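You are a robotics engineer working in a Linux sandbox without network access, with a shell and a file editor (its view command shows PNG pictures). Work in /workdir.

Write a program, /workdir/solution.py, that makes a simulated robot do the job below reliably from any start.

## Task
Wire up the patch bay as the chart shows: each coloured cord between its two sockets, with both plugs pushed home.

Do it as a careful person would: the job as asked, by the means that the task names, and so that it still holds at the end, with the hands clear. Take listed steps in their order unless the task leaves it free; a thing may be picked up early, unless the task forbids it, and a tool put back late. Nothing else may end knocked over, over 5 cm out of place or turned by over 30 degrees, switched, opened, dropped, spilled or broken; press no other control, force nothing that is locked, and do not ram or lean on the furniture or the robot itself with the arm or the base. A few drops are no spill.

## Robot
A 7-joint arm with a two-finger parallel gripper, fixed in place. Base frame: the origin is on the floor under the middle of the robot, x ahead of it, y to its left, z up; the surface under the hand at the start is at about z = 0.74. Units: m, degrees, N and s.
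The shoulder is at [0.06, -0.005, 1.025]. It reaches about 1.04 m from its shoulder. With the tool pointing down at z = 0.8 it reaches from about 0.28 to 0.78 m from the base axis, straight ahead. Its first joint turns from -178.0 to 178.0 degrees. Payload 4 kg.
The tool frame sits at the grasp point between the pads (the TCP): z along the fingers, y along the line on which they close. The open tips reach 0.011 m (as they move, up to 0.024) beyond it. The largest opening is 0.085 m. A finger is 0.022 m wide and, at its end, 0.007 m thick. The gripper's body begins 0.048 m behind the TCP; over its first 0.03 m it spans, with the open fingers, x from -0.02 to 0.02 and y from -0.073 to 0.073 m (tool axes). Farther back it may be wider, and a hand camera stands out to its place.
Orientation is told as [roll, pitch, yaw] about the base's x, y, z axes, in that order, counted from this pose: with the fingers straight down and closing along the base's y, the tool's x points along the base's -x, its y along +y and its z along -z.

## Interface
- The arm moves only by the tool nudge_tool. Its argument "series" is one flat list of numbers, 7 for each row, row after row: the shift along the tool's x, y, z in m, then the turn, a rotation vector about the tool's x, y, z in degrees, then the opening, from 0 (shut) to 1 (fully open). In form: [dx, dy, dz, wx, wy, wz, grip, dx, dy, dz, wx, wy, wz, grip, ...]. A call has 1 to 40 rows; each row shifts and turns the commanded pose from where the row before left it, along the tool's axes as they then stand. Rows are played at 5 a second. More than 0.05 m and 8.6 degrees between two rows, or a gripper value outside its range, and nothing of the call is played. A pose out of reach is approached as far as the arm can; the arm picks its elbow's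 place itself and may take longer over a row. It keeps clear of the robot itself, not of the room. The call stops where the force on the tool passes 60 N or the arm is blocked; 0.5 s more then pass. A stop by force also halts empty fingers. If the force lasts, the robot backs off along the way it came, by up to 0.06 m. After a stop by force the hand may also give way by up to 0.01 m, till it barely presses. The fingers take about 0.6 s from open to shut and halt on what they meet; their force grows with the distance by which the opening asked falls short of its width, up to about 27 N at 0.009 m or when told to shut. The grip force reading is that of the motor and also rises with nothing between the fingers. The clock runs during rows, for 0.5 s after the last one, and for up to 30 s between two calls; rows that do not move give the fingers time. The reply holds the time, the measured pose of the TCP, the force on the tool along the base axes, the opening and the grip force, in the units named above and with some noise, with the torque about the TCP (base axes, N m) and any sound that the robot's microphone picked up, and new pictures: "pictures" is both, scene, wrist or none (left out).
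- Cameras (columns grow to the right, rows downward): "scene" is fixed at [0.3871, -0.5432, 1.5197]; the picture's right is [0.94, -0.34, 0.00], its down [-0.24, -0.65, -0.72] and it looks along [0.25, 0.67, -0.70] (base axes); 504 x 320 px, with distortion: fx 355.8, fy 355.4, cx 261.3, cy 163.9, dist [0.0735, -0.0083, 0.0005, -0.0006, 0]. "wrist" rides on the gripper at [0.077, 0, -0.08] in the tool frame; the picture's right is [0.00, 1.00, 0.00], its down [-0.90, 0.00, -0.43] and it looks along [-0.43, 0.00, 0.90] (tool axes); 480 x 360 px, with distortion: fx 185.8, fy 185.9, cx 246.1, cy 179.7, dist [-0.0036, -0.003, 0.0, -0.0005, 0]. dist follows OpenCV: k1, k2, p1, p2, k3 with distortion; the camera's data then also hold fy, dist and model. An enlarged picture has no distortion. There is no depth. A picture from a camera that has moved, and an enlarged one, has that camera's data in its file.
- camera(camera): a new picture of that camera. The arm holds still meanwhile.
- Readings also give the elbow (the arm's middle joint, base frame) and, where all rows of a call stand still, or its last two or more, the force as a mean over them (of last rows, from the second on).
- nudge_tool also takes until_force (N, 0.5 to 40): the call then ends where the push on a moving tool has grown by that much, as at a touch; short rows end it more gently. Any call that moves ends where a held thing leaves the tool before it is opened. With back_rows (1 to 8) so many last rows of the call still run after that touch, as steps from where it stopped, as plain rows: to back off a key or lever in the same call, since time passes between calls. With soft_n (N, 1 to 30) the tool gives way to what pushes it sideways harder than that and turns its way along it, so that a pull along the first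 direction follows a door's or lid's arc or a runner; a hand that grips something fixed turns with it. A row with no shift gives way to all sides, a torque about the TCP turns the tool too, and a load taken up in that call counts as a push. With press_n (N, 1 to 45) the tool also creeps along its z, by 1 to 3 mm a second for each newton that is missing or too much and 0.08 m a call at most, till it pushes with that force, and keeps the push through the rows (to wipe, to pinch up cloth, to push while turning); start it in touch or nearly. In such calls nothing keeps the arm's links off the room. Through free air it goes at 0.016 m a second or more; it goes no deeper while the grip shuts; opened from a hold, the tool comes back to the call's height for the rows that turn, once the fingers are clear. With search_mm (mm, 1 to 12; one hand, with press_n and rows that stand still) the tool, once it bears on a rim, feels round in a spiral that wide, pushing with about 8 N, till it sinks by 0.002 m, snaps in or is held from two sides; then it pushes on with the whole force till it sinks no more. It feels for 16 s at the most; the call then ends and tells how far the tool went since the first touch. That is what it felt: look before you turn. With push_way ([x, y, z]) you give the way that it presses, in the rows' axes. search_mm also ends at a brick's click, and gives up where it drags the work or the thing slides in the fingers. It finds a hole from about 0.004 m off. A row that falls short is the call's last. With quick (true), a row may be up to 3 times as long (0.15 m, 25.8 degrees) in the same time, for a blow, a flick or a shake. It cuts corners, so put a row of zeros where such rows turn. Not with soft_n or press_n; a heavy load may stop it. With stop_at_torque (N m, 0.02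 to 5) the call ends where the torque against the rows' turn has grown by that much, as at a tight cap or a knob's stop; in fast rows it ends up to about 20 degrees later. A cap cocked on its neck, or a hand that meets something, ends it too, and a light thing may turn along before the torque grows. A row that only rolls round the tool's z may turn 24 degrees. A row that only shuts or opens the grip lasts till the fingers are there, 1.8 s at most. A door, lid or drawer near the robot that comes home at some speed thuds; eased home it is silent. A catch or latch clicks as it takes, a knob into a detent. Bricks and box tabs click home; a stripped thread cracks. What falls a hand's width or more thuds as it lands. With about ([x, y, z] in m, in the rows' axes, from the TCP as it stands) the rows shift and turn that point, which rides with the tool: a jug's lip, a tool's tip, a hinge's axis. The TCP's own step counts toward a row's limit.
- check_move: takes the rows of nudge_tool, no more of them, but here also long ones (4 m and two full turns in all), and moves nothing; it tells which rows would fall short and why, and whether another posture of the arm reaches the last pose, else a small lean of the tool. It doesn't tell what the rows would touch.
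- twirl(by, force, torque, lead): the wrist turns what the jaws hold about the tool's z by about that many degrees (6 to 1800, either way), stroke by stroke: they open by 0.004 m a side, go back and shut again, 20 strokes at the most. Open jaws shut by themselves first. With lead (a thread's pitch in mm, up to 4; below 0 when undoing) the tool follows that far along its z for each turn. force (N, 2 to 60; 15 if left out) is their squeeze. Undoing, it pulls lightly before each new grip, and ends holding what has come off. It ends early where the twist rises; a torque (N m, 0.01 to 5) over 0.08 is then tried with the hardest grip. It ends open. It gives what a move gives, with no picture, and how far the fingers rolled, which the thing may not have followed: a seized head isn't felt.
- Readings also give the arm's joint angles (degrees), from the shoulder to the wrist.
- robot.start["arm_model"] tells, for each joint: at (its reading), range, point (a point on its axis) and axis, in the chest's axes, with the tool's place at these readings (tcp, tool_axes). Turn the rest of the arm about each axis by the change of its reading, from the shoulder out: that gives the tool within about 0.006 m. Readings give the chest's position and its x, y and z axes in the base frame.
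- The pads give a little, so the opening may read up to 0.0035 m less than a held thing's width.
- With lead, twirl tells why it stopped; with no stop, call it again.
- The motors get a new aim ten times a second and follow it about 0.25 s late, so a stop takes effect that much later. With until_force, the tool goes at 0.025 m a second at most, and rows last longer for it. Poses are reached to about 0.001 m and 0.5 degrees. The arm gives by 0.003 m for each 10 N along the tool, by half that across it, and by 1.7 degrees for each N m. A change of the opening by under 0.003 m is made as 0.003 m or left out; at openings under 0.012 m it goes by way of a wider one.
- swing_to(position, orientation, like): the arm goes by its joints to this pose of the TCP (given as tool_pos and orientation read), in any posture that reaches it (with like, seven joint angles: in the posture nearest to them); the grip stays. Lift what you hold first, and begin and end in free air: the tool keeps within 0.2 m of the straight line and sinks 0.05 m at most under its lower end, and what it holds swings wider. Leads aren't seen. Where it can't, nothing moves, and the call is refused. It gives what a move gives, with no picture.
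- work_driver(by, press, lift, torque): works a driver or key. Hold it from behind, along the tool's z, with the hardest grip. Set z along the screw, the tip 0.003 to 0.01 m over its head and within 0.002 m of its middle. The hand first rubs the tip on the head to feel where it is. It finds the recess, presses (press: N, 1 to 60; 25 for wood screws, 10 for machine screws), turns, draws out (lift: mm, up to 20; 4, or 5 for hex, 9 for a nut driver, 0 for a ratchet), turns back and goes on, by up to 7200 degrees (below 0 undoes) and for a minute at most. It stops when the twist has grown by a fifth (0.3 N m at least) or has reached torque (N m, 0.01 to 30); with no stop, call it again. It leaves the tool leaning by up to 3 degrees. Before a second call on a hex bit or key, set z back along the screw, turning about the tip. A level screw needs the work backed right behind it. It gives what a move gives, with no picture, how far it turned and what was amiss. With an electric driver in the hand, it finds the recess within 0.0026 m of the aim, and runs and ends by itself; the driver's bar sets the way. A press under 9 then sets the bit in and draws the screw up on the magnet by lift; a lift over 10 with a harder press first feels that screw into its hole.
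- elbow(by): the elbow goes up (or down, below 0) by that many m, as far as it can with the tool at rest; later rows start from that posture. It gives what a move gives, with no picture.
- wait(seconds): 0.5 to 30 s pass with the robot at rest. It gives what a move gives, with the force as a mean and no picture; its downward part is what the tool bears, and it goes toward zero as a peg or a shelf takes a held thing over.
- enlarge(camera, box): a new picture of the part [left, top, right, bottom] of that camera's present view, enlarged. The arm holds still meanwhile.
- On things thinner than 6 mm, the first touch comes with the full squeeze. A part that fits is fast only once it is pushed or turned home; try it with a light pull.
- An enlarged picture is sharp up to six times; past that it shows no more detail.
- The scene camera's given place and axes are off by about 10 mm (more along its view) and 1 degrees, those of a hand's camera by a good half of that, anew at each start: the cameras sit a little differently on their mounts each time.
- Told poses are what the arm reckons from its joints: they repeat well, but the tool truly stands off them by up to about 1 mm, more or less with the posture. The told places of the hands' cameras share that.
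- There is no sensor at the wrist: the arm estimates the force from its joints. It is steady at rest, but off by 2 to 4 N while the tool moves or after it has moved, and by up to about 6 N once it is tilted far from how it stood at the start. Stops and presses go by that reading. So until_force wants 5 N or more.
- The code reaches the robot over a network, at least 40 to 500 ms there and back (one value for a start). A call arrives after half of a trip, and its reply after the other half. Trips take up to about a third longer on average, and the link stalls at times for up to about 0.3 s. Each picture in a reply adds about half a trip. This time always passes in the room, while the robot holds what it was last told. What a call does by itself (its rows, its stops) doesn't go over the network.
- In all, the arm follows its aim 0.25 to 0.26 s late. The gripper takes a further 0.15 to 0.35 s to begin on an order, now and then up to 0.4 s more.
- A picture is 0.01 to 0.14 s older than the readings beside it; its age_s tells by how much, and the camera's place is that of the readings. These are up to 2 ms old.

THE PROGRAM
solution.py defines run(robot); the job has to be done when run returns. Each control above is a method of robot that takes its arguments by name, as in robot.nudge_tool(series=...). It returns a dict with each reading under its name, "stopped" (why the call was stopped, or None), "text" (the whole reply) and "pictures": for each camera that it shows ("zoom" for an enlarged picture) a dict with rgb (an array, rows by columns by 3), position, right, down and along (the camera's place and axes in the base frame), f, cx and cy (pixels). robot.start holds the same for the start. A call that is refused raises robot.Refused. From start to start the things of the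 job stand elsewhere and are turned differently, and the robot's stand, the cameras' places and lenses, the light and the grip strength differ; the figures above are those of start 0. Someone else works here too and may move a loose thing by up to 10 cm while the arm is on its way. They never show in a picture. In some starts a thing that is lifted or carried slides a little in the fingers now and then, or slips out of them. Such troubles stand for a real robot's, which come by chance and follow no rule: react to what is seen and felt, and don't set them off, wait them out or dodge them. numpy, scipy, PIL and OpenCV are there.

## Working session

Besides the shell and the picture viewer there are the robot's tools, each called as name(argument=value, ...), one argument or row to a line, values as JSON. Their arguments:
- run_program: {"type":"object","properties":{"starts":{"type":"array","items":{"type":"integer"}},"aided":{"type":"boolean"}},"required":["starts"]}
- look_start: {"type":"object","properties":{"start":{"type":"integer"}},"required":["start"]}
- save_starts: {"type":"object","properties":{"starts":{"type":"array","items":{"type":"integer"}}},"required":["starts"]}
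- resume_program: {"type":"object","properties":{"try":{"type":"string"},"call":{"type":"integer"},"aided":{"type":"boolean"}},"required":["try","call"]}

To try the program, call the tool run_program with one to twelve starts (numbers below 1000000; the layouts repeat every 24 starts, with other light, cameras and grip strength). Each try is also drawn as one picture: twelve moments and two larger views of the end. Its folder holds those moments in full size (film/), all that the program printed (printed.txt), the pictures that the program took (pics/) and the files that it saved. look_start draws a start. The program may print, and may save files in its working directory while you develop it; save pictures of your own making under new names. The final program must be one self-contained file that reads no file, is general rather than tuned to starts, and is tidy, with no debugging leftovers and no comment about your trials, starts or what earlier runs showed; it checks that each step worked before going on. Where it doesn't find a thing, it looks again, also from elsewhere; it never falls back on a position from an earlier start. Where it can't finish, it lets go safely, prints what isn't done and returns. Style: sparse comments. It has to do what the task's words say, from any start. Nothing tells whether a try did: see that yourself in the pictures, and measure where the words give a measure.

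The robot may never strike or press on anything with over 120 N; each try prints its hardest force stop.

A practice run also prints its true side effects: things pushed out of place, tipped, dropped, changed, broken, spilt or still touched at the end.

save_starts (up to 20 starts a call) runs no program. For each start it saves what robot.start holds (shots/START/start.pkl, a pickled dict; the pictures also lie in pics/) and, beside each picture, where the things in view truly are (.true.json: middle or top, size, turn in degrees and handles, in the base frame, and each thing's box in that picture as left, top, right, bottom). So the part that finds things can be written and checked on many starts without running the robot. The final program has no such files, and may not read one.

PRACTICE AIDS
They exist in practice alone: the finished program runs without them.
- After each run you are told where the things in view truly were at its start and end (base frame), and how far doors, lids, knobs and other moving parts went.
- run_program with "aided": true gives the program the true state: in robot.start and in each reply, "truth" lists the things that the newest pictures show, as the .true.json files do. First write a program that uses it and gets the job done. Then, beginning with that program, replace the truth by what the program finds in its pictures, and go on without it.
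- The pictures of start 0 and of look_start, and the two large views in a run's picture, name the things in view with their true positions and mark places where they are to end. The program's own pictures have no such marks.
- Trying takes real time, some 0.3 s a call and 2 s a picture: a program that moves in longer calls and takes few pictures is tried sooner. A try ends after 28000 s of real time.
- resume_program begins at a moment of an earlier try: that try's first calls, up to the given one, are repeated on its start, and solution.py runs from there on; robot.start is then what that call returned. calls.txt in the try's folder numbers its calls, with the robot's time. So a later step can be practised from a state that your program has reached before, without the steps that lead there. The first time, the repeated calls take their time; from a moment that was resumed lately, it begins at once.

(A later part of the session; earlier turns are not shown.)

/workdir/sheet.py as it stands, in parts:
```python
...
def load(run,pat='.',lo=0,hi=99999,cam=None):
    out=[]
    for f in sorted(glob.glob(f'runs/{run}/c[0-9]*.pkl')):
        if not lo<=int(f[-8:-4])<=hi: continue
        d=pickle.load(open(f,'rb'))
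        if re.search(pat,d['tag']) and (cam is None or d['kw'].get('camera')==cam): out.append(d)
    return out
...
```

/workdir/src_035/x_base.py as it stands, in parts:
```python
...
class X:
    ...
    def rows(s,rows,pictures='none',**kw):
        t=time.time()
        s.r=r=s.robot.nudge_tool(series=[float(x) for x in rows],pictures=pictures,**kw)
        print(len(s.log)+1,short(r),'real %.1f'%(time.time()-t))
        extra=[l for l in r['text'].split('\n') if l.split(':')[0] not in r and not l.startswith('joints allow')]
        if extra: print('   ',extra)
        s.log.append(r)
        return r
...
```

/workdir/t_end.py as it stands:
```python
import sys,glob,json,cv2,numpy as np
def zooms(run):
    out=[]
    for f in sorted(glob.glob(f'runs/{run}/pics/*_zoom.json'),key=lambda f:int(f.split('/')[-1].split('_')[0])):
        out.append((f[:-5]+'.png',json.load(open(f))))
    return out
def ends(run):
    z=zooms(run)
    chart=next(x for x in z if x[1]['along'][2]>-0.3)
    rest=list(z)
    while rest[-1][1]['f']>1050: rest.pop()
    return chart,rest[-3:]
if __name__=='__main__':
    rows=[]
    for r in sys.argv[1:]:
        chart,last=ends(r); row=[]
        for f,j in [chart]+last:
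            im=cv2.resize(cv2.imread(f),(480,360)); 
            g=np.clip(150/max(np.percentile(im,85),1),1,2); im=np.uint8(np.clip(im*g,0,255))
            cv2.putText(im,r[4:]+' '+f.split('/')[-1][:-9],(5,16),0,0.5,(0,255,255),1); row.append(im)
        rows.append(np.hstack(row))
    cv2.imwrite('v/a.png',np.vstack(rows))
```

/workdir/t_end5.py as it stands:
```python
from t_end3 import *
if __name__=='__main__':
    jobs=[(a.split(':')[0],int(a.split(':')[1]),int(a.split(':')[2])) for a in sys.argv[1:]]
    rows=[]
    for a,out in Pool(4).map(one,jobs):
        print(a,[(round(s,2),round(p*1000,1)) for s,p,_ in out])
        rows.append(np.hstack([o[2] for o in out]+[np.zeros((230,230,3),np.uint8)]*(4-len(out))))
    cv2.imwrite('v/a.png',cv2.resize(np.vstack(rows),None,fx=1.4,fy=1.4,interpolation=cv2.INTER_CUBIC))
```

run_program(
  starts=[101,102,103,104,105,106,107,108,109,110,111,112],
)

```text
start 101: the program ran to its end; ended at 1696 s after 698 calls; force stops 1, the hardest at 60 N; side effects: none; picture: runs/035_start101/film.png
truly, at the start (base frame, m): orange patch cord middle [0.537, -0.276, 0.752]; orange jack plug middle [0.523, -0.158, 0.756], turned 179.0 degrees; orange jack plug middle [0.557, -0.159, 0.756], turned 179.0 degrees; green patch cord middle [0.539, 0.439, 0.752]; green jack plug middle [0.522, 0.321, 0.756], turned 0.0 degrees; green jack plug middle [0.556, 0.321, 0.756], turned -1.0 degrees; red patch cord middle [0.613, 0.439, 0.752]; red jack plug middle [0.596, 0.321, 0.756], turned -1.0 degrees; red jack plug middle [0.63, 0.321, 0.756], turned -180.0 degrees; white patch cord middle [0.687, 0.439, 0.752]; white jack plug middle [0.67, 0.321, 0.756], turned 0.0 degrees; white jack plug middle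 [0.704, 0.321, 0.756], turned -1.0 degrees; purple patch cord middle [0.761, 0.439, 0.752]; purple jack plug middle [0.744, 0.321, 0.756], turned -1.0 degrees; purple jack plug middle [0.778, 0.321, 0.756], turned -180.0 degrees; blue patch cord middle [0.611, -0.278, 0.752]
truly, at the end (base frame, m): orange patch cord middle [0.619, 0.117, 0.838]; orange jack plug middle [0.564, 0.177, 0.792], turned 111.0 degrees; orange jack plug middle [0.606, 0.022, 0.792], turned -130.0 degrees; green patch cord middle [0.553, 0.131, 0.824]; green jack plug middle [0.556, 0.063, 0.792], turned -87.0 degrees; green jack plug middle [0.613, 0.136, 0.792], turned 150.0 degrees; red patch cord middle [0.552, 0.181, 0.814]; red jack plug middle [0.618, 0.212, 0.792], turned -19.0 degrees; red jack plug middle [0.561, 0.139, 0.792], turned 111.0 degrees; white patch cord middle [0.554, 0.05, 0.826]; white jack plug middle [0.608, 0.06, 0.792], turned -154.0 degrees; white jack plug middle [0.559, 0.101, 0.792], turned 65.0 degrees; purple patch cord middle [0.543, 0.004, 0.84]; purple jack plug middle [0.549, -0.051, 0.792], turned -86.0 degrees; purple jack plug middle [0.603, -0.016, 0.792], turned 153.0 degrees; blue patch cord middle [0.569, 0.162, 0.816]
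white cord: the plug slipped out of the fingers
All cords are wired.

start 102: the program ran to its end; ended at 1620 s after 635 calls; force stops 1, the hardest at 60 N; side effects: none; picture: runs/035_start102/film.png
truly, at the start (base frame, m): orange patch cord middle [0.539, -0.229, 0.752]; orange jack plug middle [0.522, -0.111, 0.756], turned -179.0 degrees; orange jack plug middle [0.556, -0.111, 0.756], turned -180.0 degrees; green patch cord middle [0.533, 0.498, 0.752]; green jack plug middle [0.525, 0.379, 0.756], turned 4.0 degrees; green jack plug middle [0.559, 0.382, 0.756], turned 4.0 degrees; red patch cord middle [0.606, 0.504, 0.752]; red jack plug middle [0.599, 0.385, 0.756], turned 4.0 degrees; red jack plug middle [0.632, 0.387, 0.756], turned -175.0 degrees; white patch cord middle [0.68, 0.509, 0.752]; white jack plug middle [0.672, 0.391, 0.756], turned 4.0 degrees; white jack plug middle [0.706, 0.393, 0.756], turned 4.0 degrees; purple patch cord middle [0.754, 0.515, 0.752]; purple jack plug middle [0.746, 0.396, 0.756], turned 4.0 degrees; purple jack plug middle [0.78, 0.399, 0.756], turned -175.0 degrees; blue patch cord middle [0.613, -0.229, 0.752]
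truly, at the end (base frame, m): orange patch cord middle [0.617, 0.17, 0.852]; orange jack plug middle [0.555, 0.232, 0.792], turned 110.0 degrees; orange jack plug middle [0.594, 0.076, 0.792], turned -61.0 degrees; green patch cord middle [0.616, 0.139, 0.808]; green jack plug middle [0.604, 0.19, 0.792], turned 62.0 degrees; green jack plug middle [0.546, 0.118, 0.792], turned -121.0 degrees; red patch cord middle [0.542, 0.252, 0.826]; red jack plug middle [0.552, 0.194, 0.792], turned -82.0 degrees; red jack plug middle [0.61, 0.265, 0.792], turned 158.0 degrees; white patch cord middle [0.544, 0.105, 0.824]; white jack plug middle [0.598, 0.114, 0.792], turned -156.0 degrees; white jack plug middle [0.549, 0.156, 0.792], turned 66.0 degrees; purple patch cord middle [0.549, 0.063, 0.831]; purple jack plug middle [0.536, 0.005, 0.793], turned -89.0 degrees; purple jack plug middle [0.591, 0.038, 0.792], turned 151.0 degrees; blue patch cord middle [0.592, 0.239, 0.821]
All cords are wired.

start 103: the program ran to its end; ended at 1706 s after 652 calls; force stops 0; side effects: none; picture: runs/035_start103/film.png
truly, at the start (base frame, m): orange patch cord middle [0.539, -0.229, 0.752]; orange jack plug middle [0.522, -0.111, 0.756], turned -179.0 degrees; orange jack plug middle [0.556, -0.111, 0.756], turned -180.0 degrees; green patch cord middle [0.539, 0.49, 0.752]; green jack plug middle [0.526, 0.372, 0.756], turned 2.0 degrees; green jack plug middle [0.56, 0.373, 0.756], turned 1.0 degrees; red patch cord middle [0.613, 0.493, 0.752]; red jack plug middle [0.6, 0.374, 0.756], turned 1.0 degrees; red jack plug middle [0.633, 0.375, 0.756], turned -178.0 degrees; white patch cord middle [0.687, 0.494, 0.752]; white jack plug middle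 [0.674, 0.376, 0.756], turned 2.0 degrees; white jack plug middle [0.708, 0.377, 0.756], turned 1.0 degrees; purple patch cord middle [0.761, 0.497, 0.752]; purple jack plug middle [0.748, 0.379, 0.756], turned 1.0 degrees; purple jack plug middle [0.781, 0.38, 0.756], turned -178.0 degrees; blue patch cord middle [0.613, -0.229, 0.752]
truly, at the end (base frame, m): orange patch cord middle [0.625, 0.157, 0.84]; orange jack plug middle [0.611, 0.066, 0.792], turned 147.0 degrees; orange jack plug middle [0.553, 0.215, 0.792], turned -65.0 degrees; green patch cord middle [0.633, 0.131, 0.815]; green jack plug middle [0.606, 0.18, 0.792], turned 112.0 degrees; green jack plug middle [0.557, 0.102, 0.792], turned -122.0 degrees; red patch cord middle [0.54, 0.23, 0.819]; red jack plug middle [0.554, 0.177, 0.792], turned -70.0 degrees; red jack plug middle [0.603, 0.255, 0.792], turned 167.0 degrees; white patch cord middle [0.555, 0.087, 0.826]; white jack plug middle [0.609, 0.103, 0.792], turned -148.0 degrees; white jack plug middle [0.556, 0.139, 0.792], turned 71.0 degrees; purple patch cord middle [0.559, 0.048, 0.837]; purple jack plug middle [0.562, -0.012, 0.792], turned -79.0 degrees; purple jack plug middle [0.612, 0.028, 0.792], turned 158.0 degrees; blue patch cord middle [0.62, 0.271, 0.821]
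All cords are wired.

start 104: the program ran to its end; ended at 1531 s after 681 calls; force stops 0; side effects: none; picture: runs/035_start104/film.png
truly, at the start (base frame, m): orange patch cord middle [0.589, -0.229, 0.752]; orange jack plug middle [0.572, -0.111, 0.756], turned -179.0 degrees; orange jack plug middle [0.606, -0.111, 0.756], turned -180.0 degrees; green patch cord middle [0.591, 0.505, 0.752]; green jack plug middle [0.574, 0.387, 0.756], turned 0.0 degrees; green jack plug middle [0.608, 0.387, 0.756], turned -1.0 degrees; red patch cord middle [0.665, 0.505, 0.752]; red jack plug middle [0.648, 0.387, 0.756], turned -1.0 degrees; red jack plug middle [0.682, 0.387, 0.756], turned -180.0 degrees; white patch cord middle [0.739, 0.505, 0.752]; white jack plug middle [0.722, 0.387, 0.756], turned 0.0 degrees; white jack plug middle [0.756, 0.387, 0.756], turned -1.0 degrees; purple patch cord middle [0.813, 0.505, 0.752]; purple jack plug middle [0.796, 0.387, 0.756], turned -1.0 degrees; purple jack plug middle [0.83, 0.387, 0.756], turned -180.0 degrees; blue patch cord middle [0.663, -0.229, 0.752]
truly, at the end (base frame, m): orange patch cord middle [0.593, 0.135, 0.836]; orange jack plug middle [0.612, 0.223, 0.792], turned -113.0 degrees; orange jack plug middle [0.659, 0.069, 0.792], turned 25.0 degrees; green patch cord middle [0.679, 0.133, 0.813]; green jack plug middle [0.663, 0.183, 0.792], turned 110.0 degrees; green jack plug middle [0.609, 0.109, 0.792], turned -131.0 degrees; red patch cord middle [0.602, 0.237, 0.819]; red jack plug middle [0.611, 0.185, 0.792], turned -72.0 degrees; red jack plug middle [0.665, 0.259, 0.792], turned 178.0 degrees; white patch cord middle [0.607, 0.096, 0.824]; white jack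 plug middle [0.661, 0.107, 0.792], turned -154.0 degrees; white jack plug middle [0.61, 0.147, 0.792], turned 66.0 degrees; purple patch cord middle [0.612, 0.048, 0.829]; purple jack plug middle [0.605, -0.005, 0.792], turned -85.0 degrees; purple jack plug middle [0.658, 0.031, 0.792], turned 154.0 degrees; blue patch cord middle [0.688, 0.267, 0.817]
All cords are wired.

start 105: the program ran to its end; ended at 1437 s after 598 calls; force stops 0; side effects: none; picture: runs/035_start105/film.png
truly, at the start (base frame, m): orange patch cord middle [0.534, -0.237, 0.752]; orange jack plug middle [0.523, -0.117, 0.756], turned 178.0 degrees; orange jack plug middle [0.557, -0.119, 0.756], turned 177.0 degrees; green patch cord middle [0.532, 0.515, 0.752]; green jack plug middle [0.523, 0.397, 0.756], turned 4.0 degrees; green jack plug middle [0.557, 0.399, 0.756], turned 3.0 degrees; red patch cord middle [0.606, 0.521, 0.752]; red jack plug middle [0.597, 0.402, 0.756], turned 3.0 degrees; red jack plug middle [0.63, 0.404, 0.756], turned -176.0 degrees; white patch cord middle [0.68, 0.525, 0.752]; white jack plug middle [0.67, 0.407, 0.756], turned 4.0 degrees; white jack plug middle [0.704, 0.409, 0.756], turned 3.0 degrees; purple patch cord middle [0.754, 0.53, 0.752]; purple jack plug middle [0.744, 0.411, 0.756], turned 3.0 degrees; purple jack plug middle [0.778, 0.414, 0.756], turned -176.0 degrees; blue patch cord middle [0.608, -0.24, 0.752]
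truly, at the end (base frame, m): orange patch cord middle [0.617, 0.168, 0.849]; orange jack plug middle [0.595, 0.077, 0.792], turned 112.0 degrees; orange jack plug middle [0.545, 0.23, 0.792], turned -76.0 degrees; green patch cord middle [0.536, 0.185, 0.824]; green jack plug middle [0.543, 0.116, 0.792], turned -83.0 degrees; green jack plug middle [0.596, 0.191, 0.792], turned 154.0 degrees; red patch cord middle [0.534, 0.244, 0.816]; red jack plug middle [0.545, 0.192, 0.792], turned -74.0 degrees; red jack plug middle [0.597, 0.267, 0.792], turned 165.0 degrees; white patch cord middle [0.542, 0.103, 0.825]; white jack plug middle [0.595, 0.115, 0.792], turned -153.0 degrees; white jack plug middle [0.544, 0.154, 0.792], turned 69.0 degrees; purple patch cord middle [0.533, 0.055, 0.837]; purple jack plug middle [0.542, 0.002, 0.792], turned -82.0 degrees; purple jack plug middle [0.594, 0.04, 0.792], turned 155.0 degrees; blue patch cord middle [0.613, 0.276, 0.809]
All cords are wired.

start 106: the program ran to its end; ended at 1510 s after 655 calls; force stops 0; side effects: none; picture: runs/035_start106/film.png
truly, at the start (base frame, m): orange patch cord middle [0.541, -0.128, 0.752]; orange jack plug middle [0.524, -0.01, 0.756], turned -179.0 degrees; orange jack plug middle [0.558, -0.01, 0.756], turned -180.0 degrees; green patch cord middle [0.539, 0.589, 0.752]; green jack plug middle [0.522, 0.471, 0.756], turned 0.0 degrees; green jack plug middle [0.556, 0.471, 0.756], turned -1.0 degrees; red patch cord middle [0.613, 0.589, 0.752]; red jack plug middle [0.596, 0.471, 0.756], turned -1.0 degrees; red jack plug middle [0.63, 0.471, 0.756], turned -180.0 degrees; white patch cord middle [0.687, 0.589, 0.752]; white jack plug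 middle [0.67, 0.471, 0.756], turned 0.0 degrees; white jack plug middle [0.704, 0.471, 0.756], turned -1.0 degrees; purple patch cord middle [0.761, 0.589, 0.752]; purple jack plug middle [0.744, 0.471, 0.756], turned -1.0 degrees; purple jack plug middle [0.778, 0.471, 0.756], turned -180.0 degrees; blue patch cord middle [0.615, -0.128, 0.752]
truly, at the end (base frame, m): orange patch cord middle [0.58, 0.269, 0.846]; orange jack plug middle [0.63, 0.176, 0.792], turned -126.0 degrees; orange jack plug middle [0.585, 0.33, 0.792], turned 16.0 degrees; green patch cord middle [0.656, 0.235, 0.822]; green jack plug middle [0.635, 0.29, 0.792], turned 107.0 degrees; green jack plug middle [0.58, 0.216, 0.792], turned -118.0 degrees; red patch cord middle [0.582, 0.35, 0.82]; red jack plug middle [0.583, 0.292, 0.792], turned -73.0 degrees; red jack plug middle [0.639, 0.366, 0.792], turned -166.0 degrees; white patch cord middle [0.578, 0.202, 0.824]; white jack plug middle [0.632, 0.214, 0.792], turned -154.0 degrees; white jack plug middle [0.581, 0.254, 0.792], turned 66.0 degrees; purple patch cord middle [0.584, 0.16, 0.831]; purple jack plug middle [0.575, 0.102, 0.792], turned -72.0 degrees; purple jack plug middle [0.628, 0.138, 0.792], turned 153.0 degrees; blue patch cord middle [0.663, 0.38, 0.846]
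All cords are wired.

start 107: the program ran to its end; ended at 1776 s after 709 calls; force stops 0; side effects: none; picture: runs/035_start107/film.png
truly, at the start (base frame, m): orange patch cord middle [0.589, -0.229, 0.752]; orange jack plug middle [0.572, -0.111, 0.756], turned -179.0 degrees; orange jack plug middle [0.606, -0.111, 0.756], turned -180.0 degrees; green patch cord middle [0.586, 0.494, 0.752]; green jack plug middle [0.571, 0.376, 0.756], turned 1.0 degrees; green jack plug middle [0.605, 0.376, 0.756], turned 0.0 degrees; red patch cord middle [0.659, 0.496, 0.752]; red jack plug middle [0.645, 0.377, 0.756], turned 1.0 degrees; red jack plug middle [0.679, 0.378, 0.756], turned -179.0 degrees; white patch cord middle [0.734, 0.497, 0.752]; white jack plug middle [0.719, 0.379, 0.756], turned 1.0 degrees; white jack plug middle [0.753, 0.38, 0.756], turned 0.0 degrees; purple patch cord middle [0.807, 0.499, 0.752]; purple jack plug middle [0.793, 0.381, 0.756], turned 1.0 degrees; purple jack plug middle [0.827, 0.381, 0.756], turned -179.0 degrees; blue patch cord middle [0.663, -0.229, 0.752]
truly, at the end (base frame, m): orange patch cord middle [0.672, 0.162, 0.845]; orange jack plug middle [0.604, 0.219, 0.792], turned 116.0 degrees; orange jack plug middle [0.66, 0.068, 0.792], turned -64.0 degrees; green patch cord middle [0.674, 0.135, 0.808]; green jack plug middle [0.656, 0.182, 0.792], turned 69.0 degrees; green jack plug middle [0.607, 0.105, 0.792], turned -112.0 degrees; red patch cord middle [0.601, 0.245, 0.823]; red jack plug middle [0.605, 0.181, 0.792], turned -83.0 degrees; red jack plug middle [0.655, 0.258, 0.792], turned -178.0 degrees; white patch cord middle [0.607, 0.092, 0.824]; white jack plug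 middle [0.659, 0.106, 0.792], turned -150.0 degrees; white jack plug middle [0.606, 0.143, 0.792], turned 84.0 degrees; purple patch cord middle [0.595, 0.036, 0.826]; purple jack plug middle [0.61, -0.009, 0.792], turned -80.0 degrees; purple jack plug middle [0.661, 0.03, 0.792], turned 158.0 degrees; blue patch cord middle [0.658, 0.274, 0.813]
orange cord: the arm cannot go on from this grasp
All cords are wired.

start 108: the program ran to its end; ended at 1445 s after 622 calls; force stops 0; side effects: none; picture: runs/035_start108/film.png
truly, at the start (base frame, m): orange patch cord middle [0.529, -0.226, 0.752]; orange jack plug middle [0.521, -0.107, 0.756], turned 177.0 degrees; orange jack plug middle [0.555, -0.109, 0.756], turned 176.0 degrees; green patch cord middle [0.538, 0.494, 0.752]; green jack plug middle [0.524, 0.376, 0.756], turned 2.0 degrees; green jack plug middle [0.558, 0.377, 0.756], turned 1.0 degrees; red patch cord middle [0.611, 0.498, 0.752]; red jack plug middle [0.598, 0.379, 0.756], turned 2.0 degrees; red jack plug middle [0.632, 0.38, 0.756], turned -178.0 degrees; white patch cord middle [0.685, 0.5, 0.752]; white jack plug middle [0.672, 0.381, 0.756], turned 2.0 degrees; white jack plug middle [0.706, 0.383, 0.756], turned 1.0 degrees; purple patch cord middle [0.759, 0.502, 0.752]; purple jack plug middle [0.746, 0.384, 0.756], turned 1.0 degrees; purple jack plug middle [0.78, 0.385, 0.756], turned -178.0 degrees; blue patch cord middle [0.604, -0.231, 0.752]
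truly, at the end (base frame, m): orange patch cord middle [0.619, 0.165, 0.837]; orange jack plug middle [0.608, 0.075, 0.792], turned 147.0 degrees; orange jack plug middle [0.547, 0.224, 0.792], turned -72.0 degrees; green patch cord middle [0.622, 0.136, 0.807]; green jack plug middle [0.601, 0.189, 0.792], turned 118.0 degrees; green jack plug middle [0.554, 0.11, 0.792], turned -124.0 degrees; red patch cord middle [0.537, 0.238, 0.818]; red jack plug middle [0.549, 0.186, 0.792], turned -67.0 degrees; red jack plug middle [0.596, 0.265, 0.792], turned 169.0 degrees; white patch cord middle [0.554, 0.096, 0.825]; white jack plug middle [0.606, 0.113, 0.792], turned -149.0 degrees; white jack plug middle [0.551, 0.148, 0.792], turned 72.0 degrees; purple patch cord middle [0.563, 0.056, 0.827]; purple jack plug middle [0.561, -0.004, 0.792], turned -79.0 degrees; purple jack plug middle [0.61, 0.037, 0.792], turned 159.0 degrees; blue patch cord middle [0.543, 0.212, 0.817]
All cords are wired.

start 109: the program ran to its end; ended at 1575 s after 657 calls; force stops 0; side effects: none; picture: runs/035_start109/film.png
truly, at the start (base frame, m): orange patch cord middle [0.589, -0.279, 0.752]; orange jack plug middle [0.572, -0.161, 0.756], turned -179.0 degrees; orange jack plug middle [0.606, -0.161, 0.756], turned -180.0 degrees; green patch cord middle [0.589, 0.439, 0.752]; green jack plug middle [0.572, 0.321, 0.756], turned 0.0 degrees; green jack plug middle [0.606, 0.321, 0.756], turned -1.0 degrees; red patch cord middle [0.663, 0.439, 0.752]; red jack plug middle [0.646, 0.321, 0.756], turned -1.0 degrees; red jack plug middle [0.68, 0.321, 0.756], turned -180.0 degrees; white patch cord middle [0.737, 0.439, 0.752]; white jack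 plug middle [0.72, 0.321, 0.756], turned 0.0 degrees; white jack plug middle [0.754, 0.321, 0.756], turned -1.0 degrees; purple patch cord middle [0.811, 0.439, 0.752]; purple jack plug middle [0.794, 0.321, 0.756], turned -1.0 degrees; purple jack plug middle [0.828, 0.321, 0.756], turned -180.0 degrees; blue patch cord middle [0.663, -0.279, 0.752]
truly, at the end (base frame, m): orange patch cord middle [0.595, 0.087, 0.84]; orange jack plug middle [0.617, 0.173, 0.792], turned -116.0 degrees; orange jack plug middle [0.66, 0.019, 0.792], turned 7.0 degrees; green patch cord middle [0.604, 0.127, 0.819]; green jack plug middle [0.61, 0.06, 0.792], turned -86.0 degrees; green jack plug middle [0.667, 0.133, 0.792], turned -120.0 degrees; red patch cord middle [0.617, 0.194, 0.815]; red jack plug middle [0.615, 0.135, 0.792], turned -86.0 degrees; red jack plug middle [0.671, 0.208, 0.792], turned -179.0 degrees; white patch cord middle [0.609, 0.047, 0.825]; white jack plug middle [0.662, 0.057, 0.792], turned -154.0 degrees; white jack plug middle [0.613, 0.098, 0.792], turned 66.0 degrees; purple patch cord middle [0.615, 0.006, 0.835]; purple jack plug middle [0.604, -0.054, 0.792], turned -71.0 degrees; purple jack plug middle [0.658, -0.019, 0.792], turned 152.0 degrees; blue patch cord middle [0.692, 0.223, 0.825]
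blue cord: the plug slipped out of the fingers
All cords are wired.

start 110: the program ran to its end; ended at 1489 s after 642 calls; force stops 0; side effects: none; picture: runs/035_start110/film.png
truly, at the start (base frame, m): orange patch cord middle [0.539, -0.129, 0.752]; orange jack plug middle [0.522, -0.011, 0.756], turned -179.0 degrees; orange jack plug middle [0.556, -0.011, 0.756], turned -180.0 degrees; green patch cord middle [0.534, 0.588, 0.752]; green jack plug middle [0.52, 0.47, 0.756], turned 1.0 degrees; green jack plug middle [0.554, 0.471, 0.756], turned 1.0 degrees; red patch cord middle [0.608, 0.591, 0.752]; red jack plug middle [0.594, 0.472, 0.756], turned 1.0 degrees; red jack plug middle [0.628, 0.473, 0.756], turned -178.0 degrees; white patch cord middle [0.682, 0.592, 0.752]; white jack plug middle [0.668, 0.474, 0.756], turned 1.0 degrees; white jack plug middle [0.702, 0.475, 0.756], turned 1.0 degrees; purple patch cord middle [0.756, 0.594, 0.752]; purple jack plug middle [0.742, 0.476, 0.756], turned 1.0 degrees; purple jack plug middle [0.776, 0.477, 0.756], turned -178.0 degrees; blue patch cord middle [0.613, -0.129, 0.752]
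truly, at the end (base frame, m): orange patch cord middle [0.624, 0.273, 0.846]; orange jack plug middle [0.605, 0.182, 0.792], turned 128.0 degrees; orange jack plug middle [0.55, 0.333, 0.792], turned -63.0 degrees; green patch cord middle [0.561, 0.28, 0.822]; green jack plug middle [0.553, 0.219, 0.792], turned -82.0 degrees; green jack plug middle [0.603, 0.296, 0.792], turned -115.0 degrees; red patch cord middle [0.546, 0.352, 0.813]; red jack plug middle [0.551, 0.295, 0.792], turned -68.0 degrees; red jack plug middle [0.601, 0.372, 0.792], turned -174.0 degrees; white patch cord middle [0.552, 0.205, 0.825]; white jack plug middle [0.605, 0.22, 0.792], turned -151.0 degrees; white jack plug middle [0.552, 0.257, 0.792], turned 69.0 degrees; purple patch cord middle [0.56, 0.165, 0.83]; purple jack plug middle [0.555, 0.105, 0.792], turned -82.0 degrees; purple jack plug middle [0.606, 0.144, 0.792], turned 157.0 degrees; blue patch cord middle [0.549, 0.324, 0.814]
All cords are wired.

start 111: the program ran to its end; ended at 1446 s after 594 calls; force stops 0; side effects: none; picture: runs/035_start111/film.png
truly, at the start (base frame, m): orange patch cord middle [0.539, -0.129, 0.752]; orange jack plug middle [0.522, -0.011, 0.756], turned -179.0 degrees; orange jack plug middle [0.556, -0.011, 0.756], turned -180.0 degrees; green patch cord middle [0.539, 0.589, 0.752]; green jack plug middle [0.522, 0.471, 0.756], turned 0.0 degrees; green jack plug middle [0.556, 0.471, 0.756], turned -1.0 degrees; red patch cord middle [0.613, 0.589, 0.752]; red jack plug middle [0.596, 0.471, 0.756], turned -1.0 degrees; red jack plug middle [0.63, 0.471, 0.756], turned -180.0 degrees; white patch cord middle [0.687, 0.589, 0.752]; white jack plug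 middle [0.67, 0.471, 0.756], turned 0.0 degrees; white jack plug middle [0.704, 0.471, 0.756], turned -1.0 degrees; purple patch cord middle [0.761, 0.589, 0.752]; purple jack plug middle [0.744, 0.471, 0.756], turned -1.0 degrees; purple jack plug middle [0.778, 0.471, 0.756], turned -180.0 degrees; blue patch cord middle [0.613, -0.129, 0.752]
truly, at the end (base frame, m): orange patch cord middle [0.596, 0.256, 0.835]; orange jack plug middle [0.584, 0.166, 0.792], turned 160.0 degrees; orange jack plug middle [0.527, 0.316, 0.792], turned -76.0 degrees; green patch cord middle [0.507, 0.255, 0.814]; green jack plug middle [0.531, 0.202, 0.792], turned -78.0 degrees; green jack plug middle [0.58, 0.28, 0.792], turned 21.0 degrees; red patch cord middle [0.525, 0.34, 0.825]; red jack plug middle [0.528, 0.278, 0.792], turned -79.0 degrees; red jack plug middle [0.578, 0.356, 0.792], turned -175.0 degrees; white patch cord middle [0.531, 0.19, 0.825]; white jack plug middle [0.583, 0.204, 0.792], turned -151.0 degrees; white jack plug middle [0.53, 0.24, 0.792], turned 70.0 degrees; purple patch cord middle [0.54, 0.147, 0.832]; purple jack plug middle [0.535, 0.088, 0.792], turned -82.0 degrees; purple jack plug middle [0.586, 0.128, 0.792], turned 158.0 degrees; blue patch cord middle [0.593, 0.373, 0.82]
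All cords are wired.

start 112: the program ran to its end; ended at 1549 s after 632 calls; force stops 0; side effects: none; picture: runs/035_start112/film.png
truly, at the start (base frame, m): orange patch cord middle [0.539, -0.229, 0.752]; orange jack plug middle [0.522, -0.111, 0.756], turned -179.0 degrees; orange jack plug middle [0.556, -0.111, 0.756], turned -180.0 degrees; green patch cord middle [0.539, 0.489, 0.752]; green jack plug middle [0.522, 0.371, 0.756], turned 0.0 degrees; green jack plug middle [0.556, 0.371, 0.756], turned -1.0 degrees; red patch cord middle [0.613, 0.489, 0.752]; red jack plug middle [0.596, 0.371, 0.756], turned 0.0 degrees; red jack plug middle [0.63, 0.371, 0.756], turned -180.0 degrees; white patch cord middle [0.687, 0.489, 0.752]; white jack plug middle [0.67, 0.371, 0.756], turned 0.0 degrees; white jack plug middle [0.704, 0.371, 0.756], turned -1.0 degrees; purple patch cord middle [0.761, 0.489, 0.752]; purple jack plug middle [0.744, 0.371, 0.756], turned -1.0 degrees; purple jack plug middle [0.778, 0.371, 0.756], turned -180.0 degrees; blue patch cord middle [0.613, -0.229, 0.752]
truly, at the end (base frame, m): orange patch cord middle [0.608, 0.163, 0.835]; orange jack plug middle [0.589, 0.075, 0.792], turned 156.0 degrees; orange jack plug middle [0.544, 0.229, 0.792], turned -77.0 degrees; green patch cord middle [0.609, 0.134, 0.808]; green jack plug middle [0.594, 0.189, 0.792], turned 66.0 degrees; green jack plug middle [0.539, 0.115, 0.792], turned -104.0 degrees; red patch cord middle [0.619, 0.202, 0.821]; red jack plug middle [0.597, 0.265, 0.792], turned 95.0 degrees; red jack plug middle [0.542, 0.191, 0.792], turned -132.0 degrees; white patch cord middle [0.539, 0.101, 0.824]; white jack plug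 middle [0.591, 0.113, 0.792], turned -155.0 degrees; white jack plug middle [0.54, 0.153, 0.792], turned 96.0 degrees; purple patch cord middle [0.544, 0.06, 0.829]; purple jack plug middle [0.534, 0.001, 0.792], turned -85.0 degrees; purple jack plug middle [0.588, 0.037, 0.792], turned 153.0 degrees; blue patch cord middle [0.605, 0.249, 0.82]
pink cord: the plug slipped out of the fingers
All cords are wired.
```

```bash
cd /workdir; cmp solution.py runs/035_start112/solution.py && echo same; timeout 560 python3 t_end2.py $(for s in $(seq 101 112); do echo 035_start$s; done); python3 - <<'E'
import json,cv2,numpy as np
from t_end import zooms
ends=json.load(open('v/ends.json')); rows=[]
for r,fs in ends.items():
    chart=next(x for x in zooms(r) if x[1]['along'][2]>-0.3)[0]; row=[]
    for f,w in ((chart,400),(fs[1],560)):
        im=cv2.resize(cv2.imread(f),(560,420),interpolation=cv2.INTER_CUBIC)[30:370]
        if w==400: im=cv2.resize(im,(400,340))
        g=np.clip(150/max(np.percentile(im,85),1),1,2); im=np.uint8(np.clip(im*g,0,255))
        cv2.putText(im,r[4:],(5,16),0,0.5,(0,255,255),1); row.append(im)
    rows.append(np.hstack(row))
cv2.imwrite('v/a.png',np.hstack([np.vstack(rows[:6]),np.vstack(rows[6:])]))
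E
```

```text
same
start101 bay moved 1 mm | listed: -0.2..6.3 | bl0 2.0(0.61) ye0 0.2(0.51) pi0 0.0(0.82) bl1 1.0(0.67) ye1 0.5(0.77) pi1 -0.5(0.76)
start102 bay moved 1 mm | listed: 0.0..10.5 | bl0 -0.7(0.47) ye0 2.2(0.72) pi0 -0.5(0.78) bl1 0.8(0.68) ye1 0.5(0.76) pi1 -0.2(0.79)
start103 bay moved 1 mm | listed: 0.2..2.5 | bl0 14.0(0.55) ye0 1.0(0.72) pi0 0.0(0.77) bl1 2.2(0.74) ye1 1.5(0.77) pi1 1.0(0.76)
start104 bay moved 1 mm | listed: -0.2..1.3 | bl0 9.8(0.59) ye0 1.0(0.65) pi0 1.0(0.77) bl1 1.2(0.82) ye1 -0.5(0.77) pi1 -0.5(0.64)
start105 bay moved 1 mm | listed: 0.2..3.8 | bl0 12.5(0.54) ye0 0.2(0.50) pi0 0.5(0.74) bl1 1.0(0.75) ye1 0.5(0.77) pi1 1.0(0.70)
start106 bay moved 0 mm | listed: 0.5..1.8 | bl0 0.5(0.80) ye0 0.5(0.69) pi0 0.2(0.78) bl1 1.8(0.80) ye1 0.5(0.63) pi1 0.0(0.72)
start107 bay moved 1 mm | listed: 1.2..13.8 | bl0 2.3(0.79) ye0 2.8(0.68) pi0 2.5(0.73) bl1 2.3(0.78) ye1 2.5(0.78) pi1 0.0(0.55)
start108 bay moved 1 mm | listed: 0.0..2.5 | bl0 0.0(0.62) ye0 0.8(0.70) pi0 0.8(0.76) bl1 1.0(0.68) ye1 0.8(0.78) pi1 2.5(0.65)
start109 bay moved 0 mm | listed: 0.5..8.0 | bl0 1.0(0.80) ye0 -0.5(0.69) pi0 -0.2(0.80) bl1 1.5(0.82) ye1 0.2(0.78) pi1 0.2(0.63)
start110 bay moved 1 mm | listed: 0.0..2.0 | bl0 0.0(0.78) ye0 0.0(0.70) pi0 0.0(0.81) bl1 0.0(0.62) ye1 0.0(0.74) pi1 -0.2(0.77)
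start111 bay moved 1 mm | listed: -0.2..2.0 | bl0 1.2(0.79) ye0 0.2(0.75) pi0 -0.2(0.81) bl1 1.5(0.76) ye1 0.5(0.78) pi1 0.5(0.82)
start112 bay moved 0 mm | listed: -0.2..1.2 | bl0 0.0(0.80) ye0 0.5(0.74) pi0 1.0(0.76) bl1 1.7(0.71) ye1 1.5(0.77) pi1 0.8(0.68)
```

View /workdir/v/a.png

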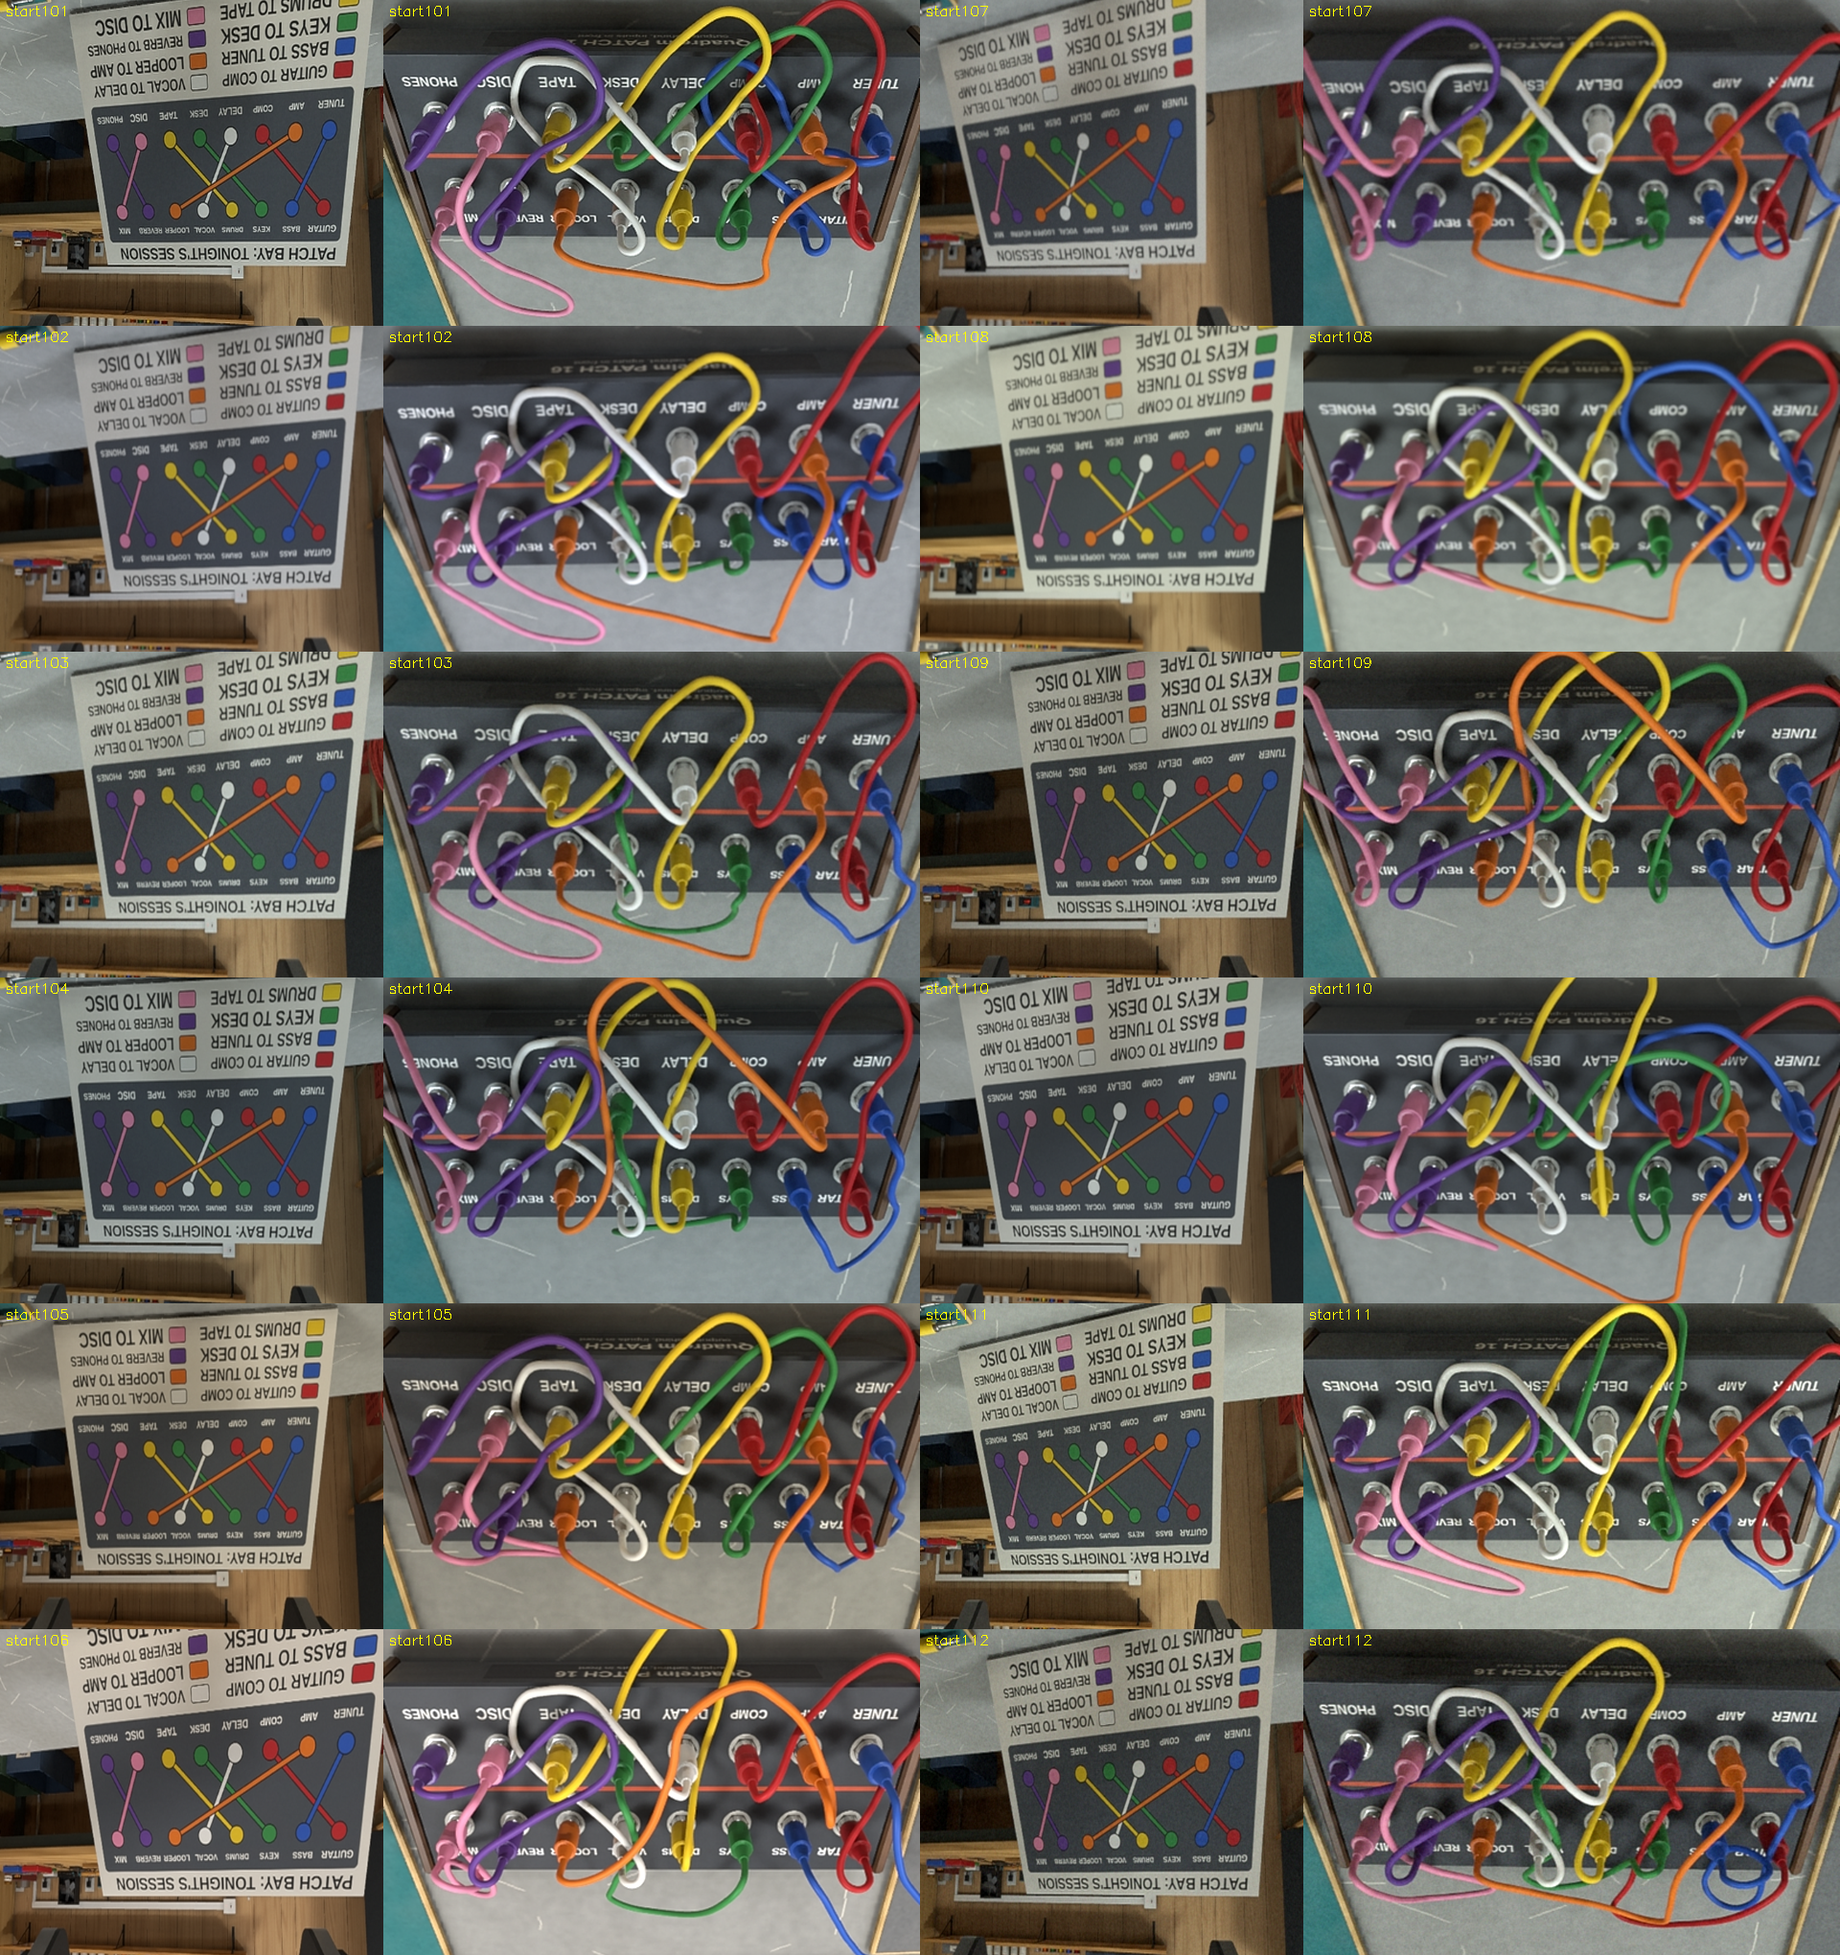

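```bash
cd /workdir; timeout 550 python3 t_end5.py 035_start103:0:0 035_start104:0:0 035_start105:0:0 035_start102:0:0 035_start111:0:0
```

```text
('035_start103', 0, 0) [(0.76, 1.5), (0.76, 2.0), (0.72, 1.0), (0.57, 11.5)]
('035_start104', 0, 0) [(0.77, 0.5), (0.77, 1.5), (0.75, 1.0), (0.7, 2.0)]
('035_start105', 0, 0) [(0.78, 1.0), (0.77, 1.5), (0.71, 1.0), (0.59, 10.0)]
('035_start102', 0, 0) [(0.47, -0.5), (0.42, 0.5)]
('035_start111', 0, 0) [(0.79, 1.0), (0.78, 0.0)]
```

View /workdir/v/a.png

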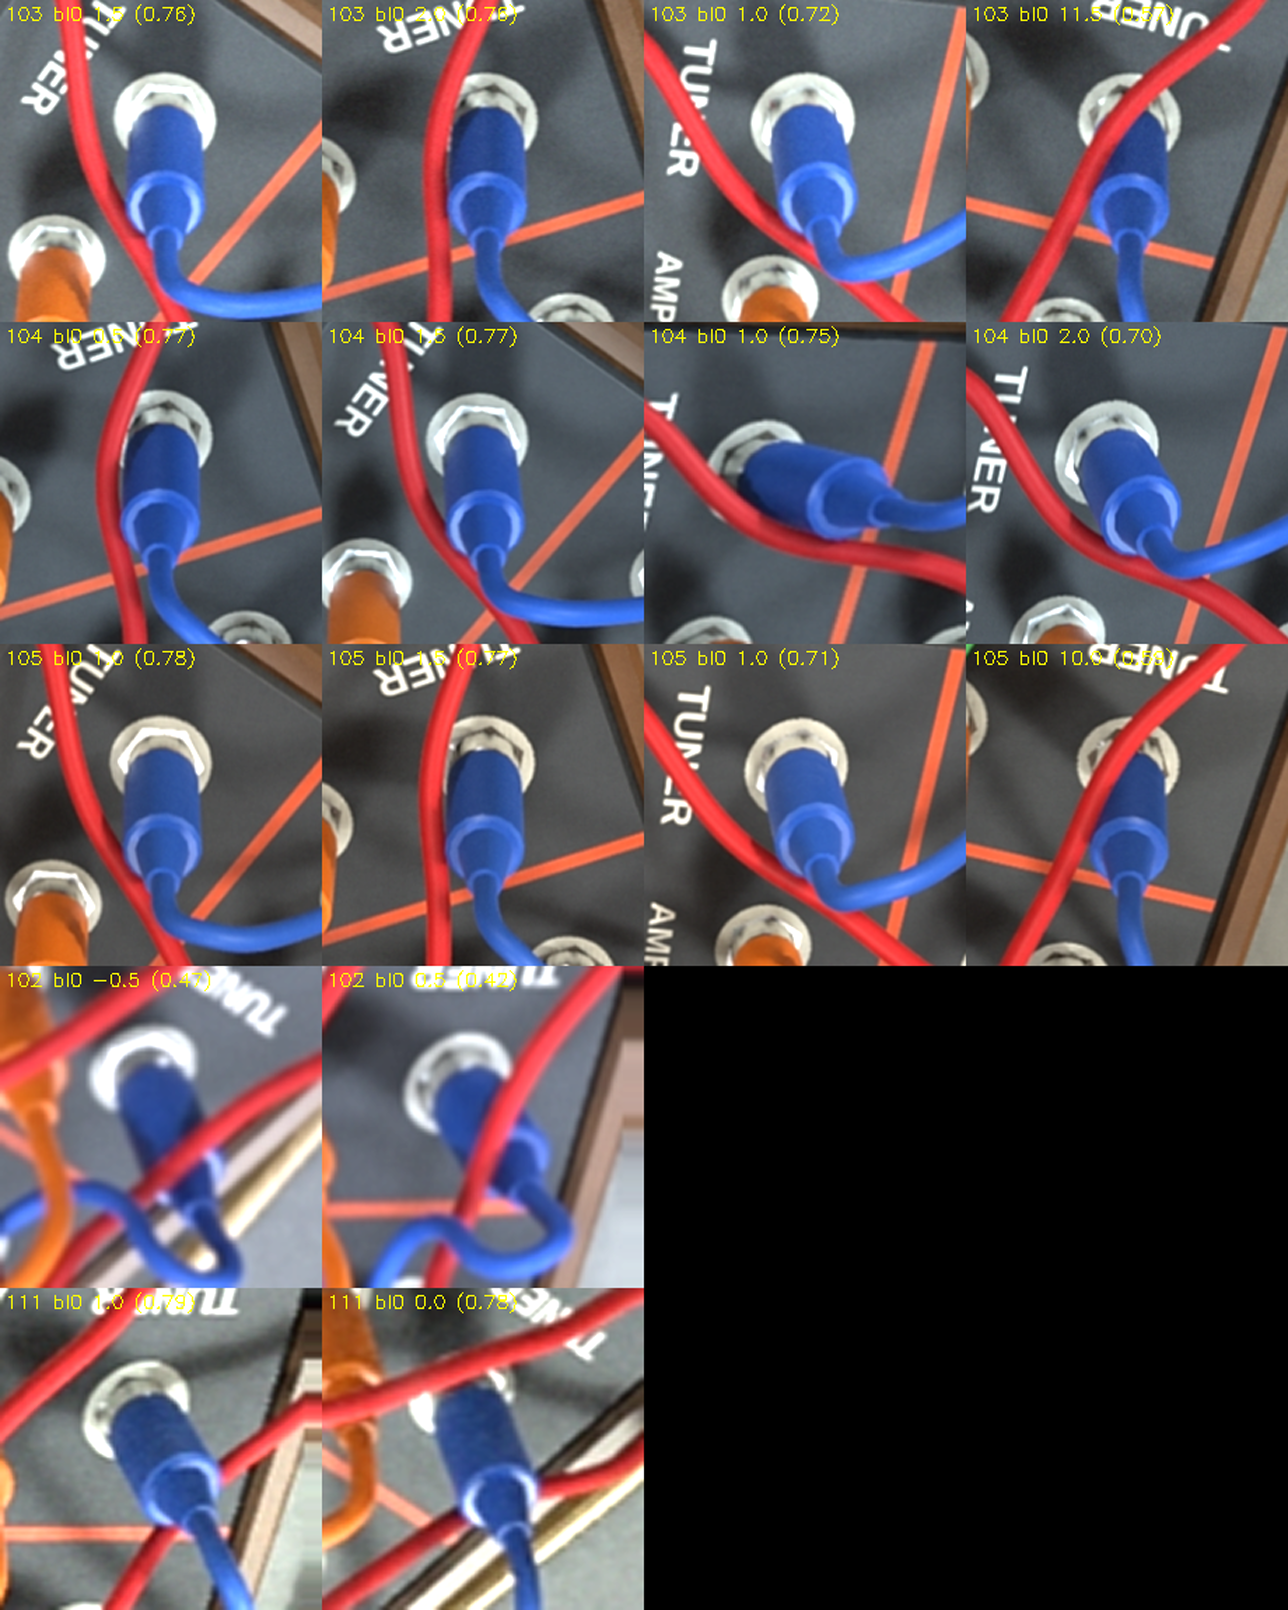

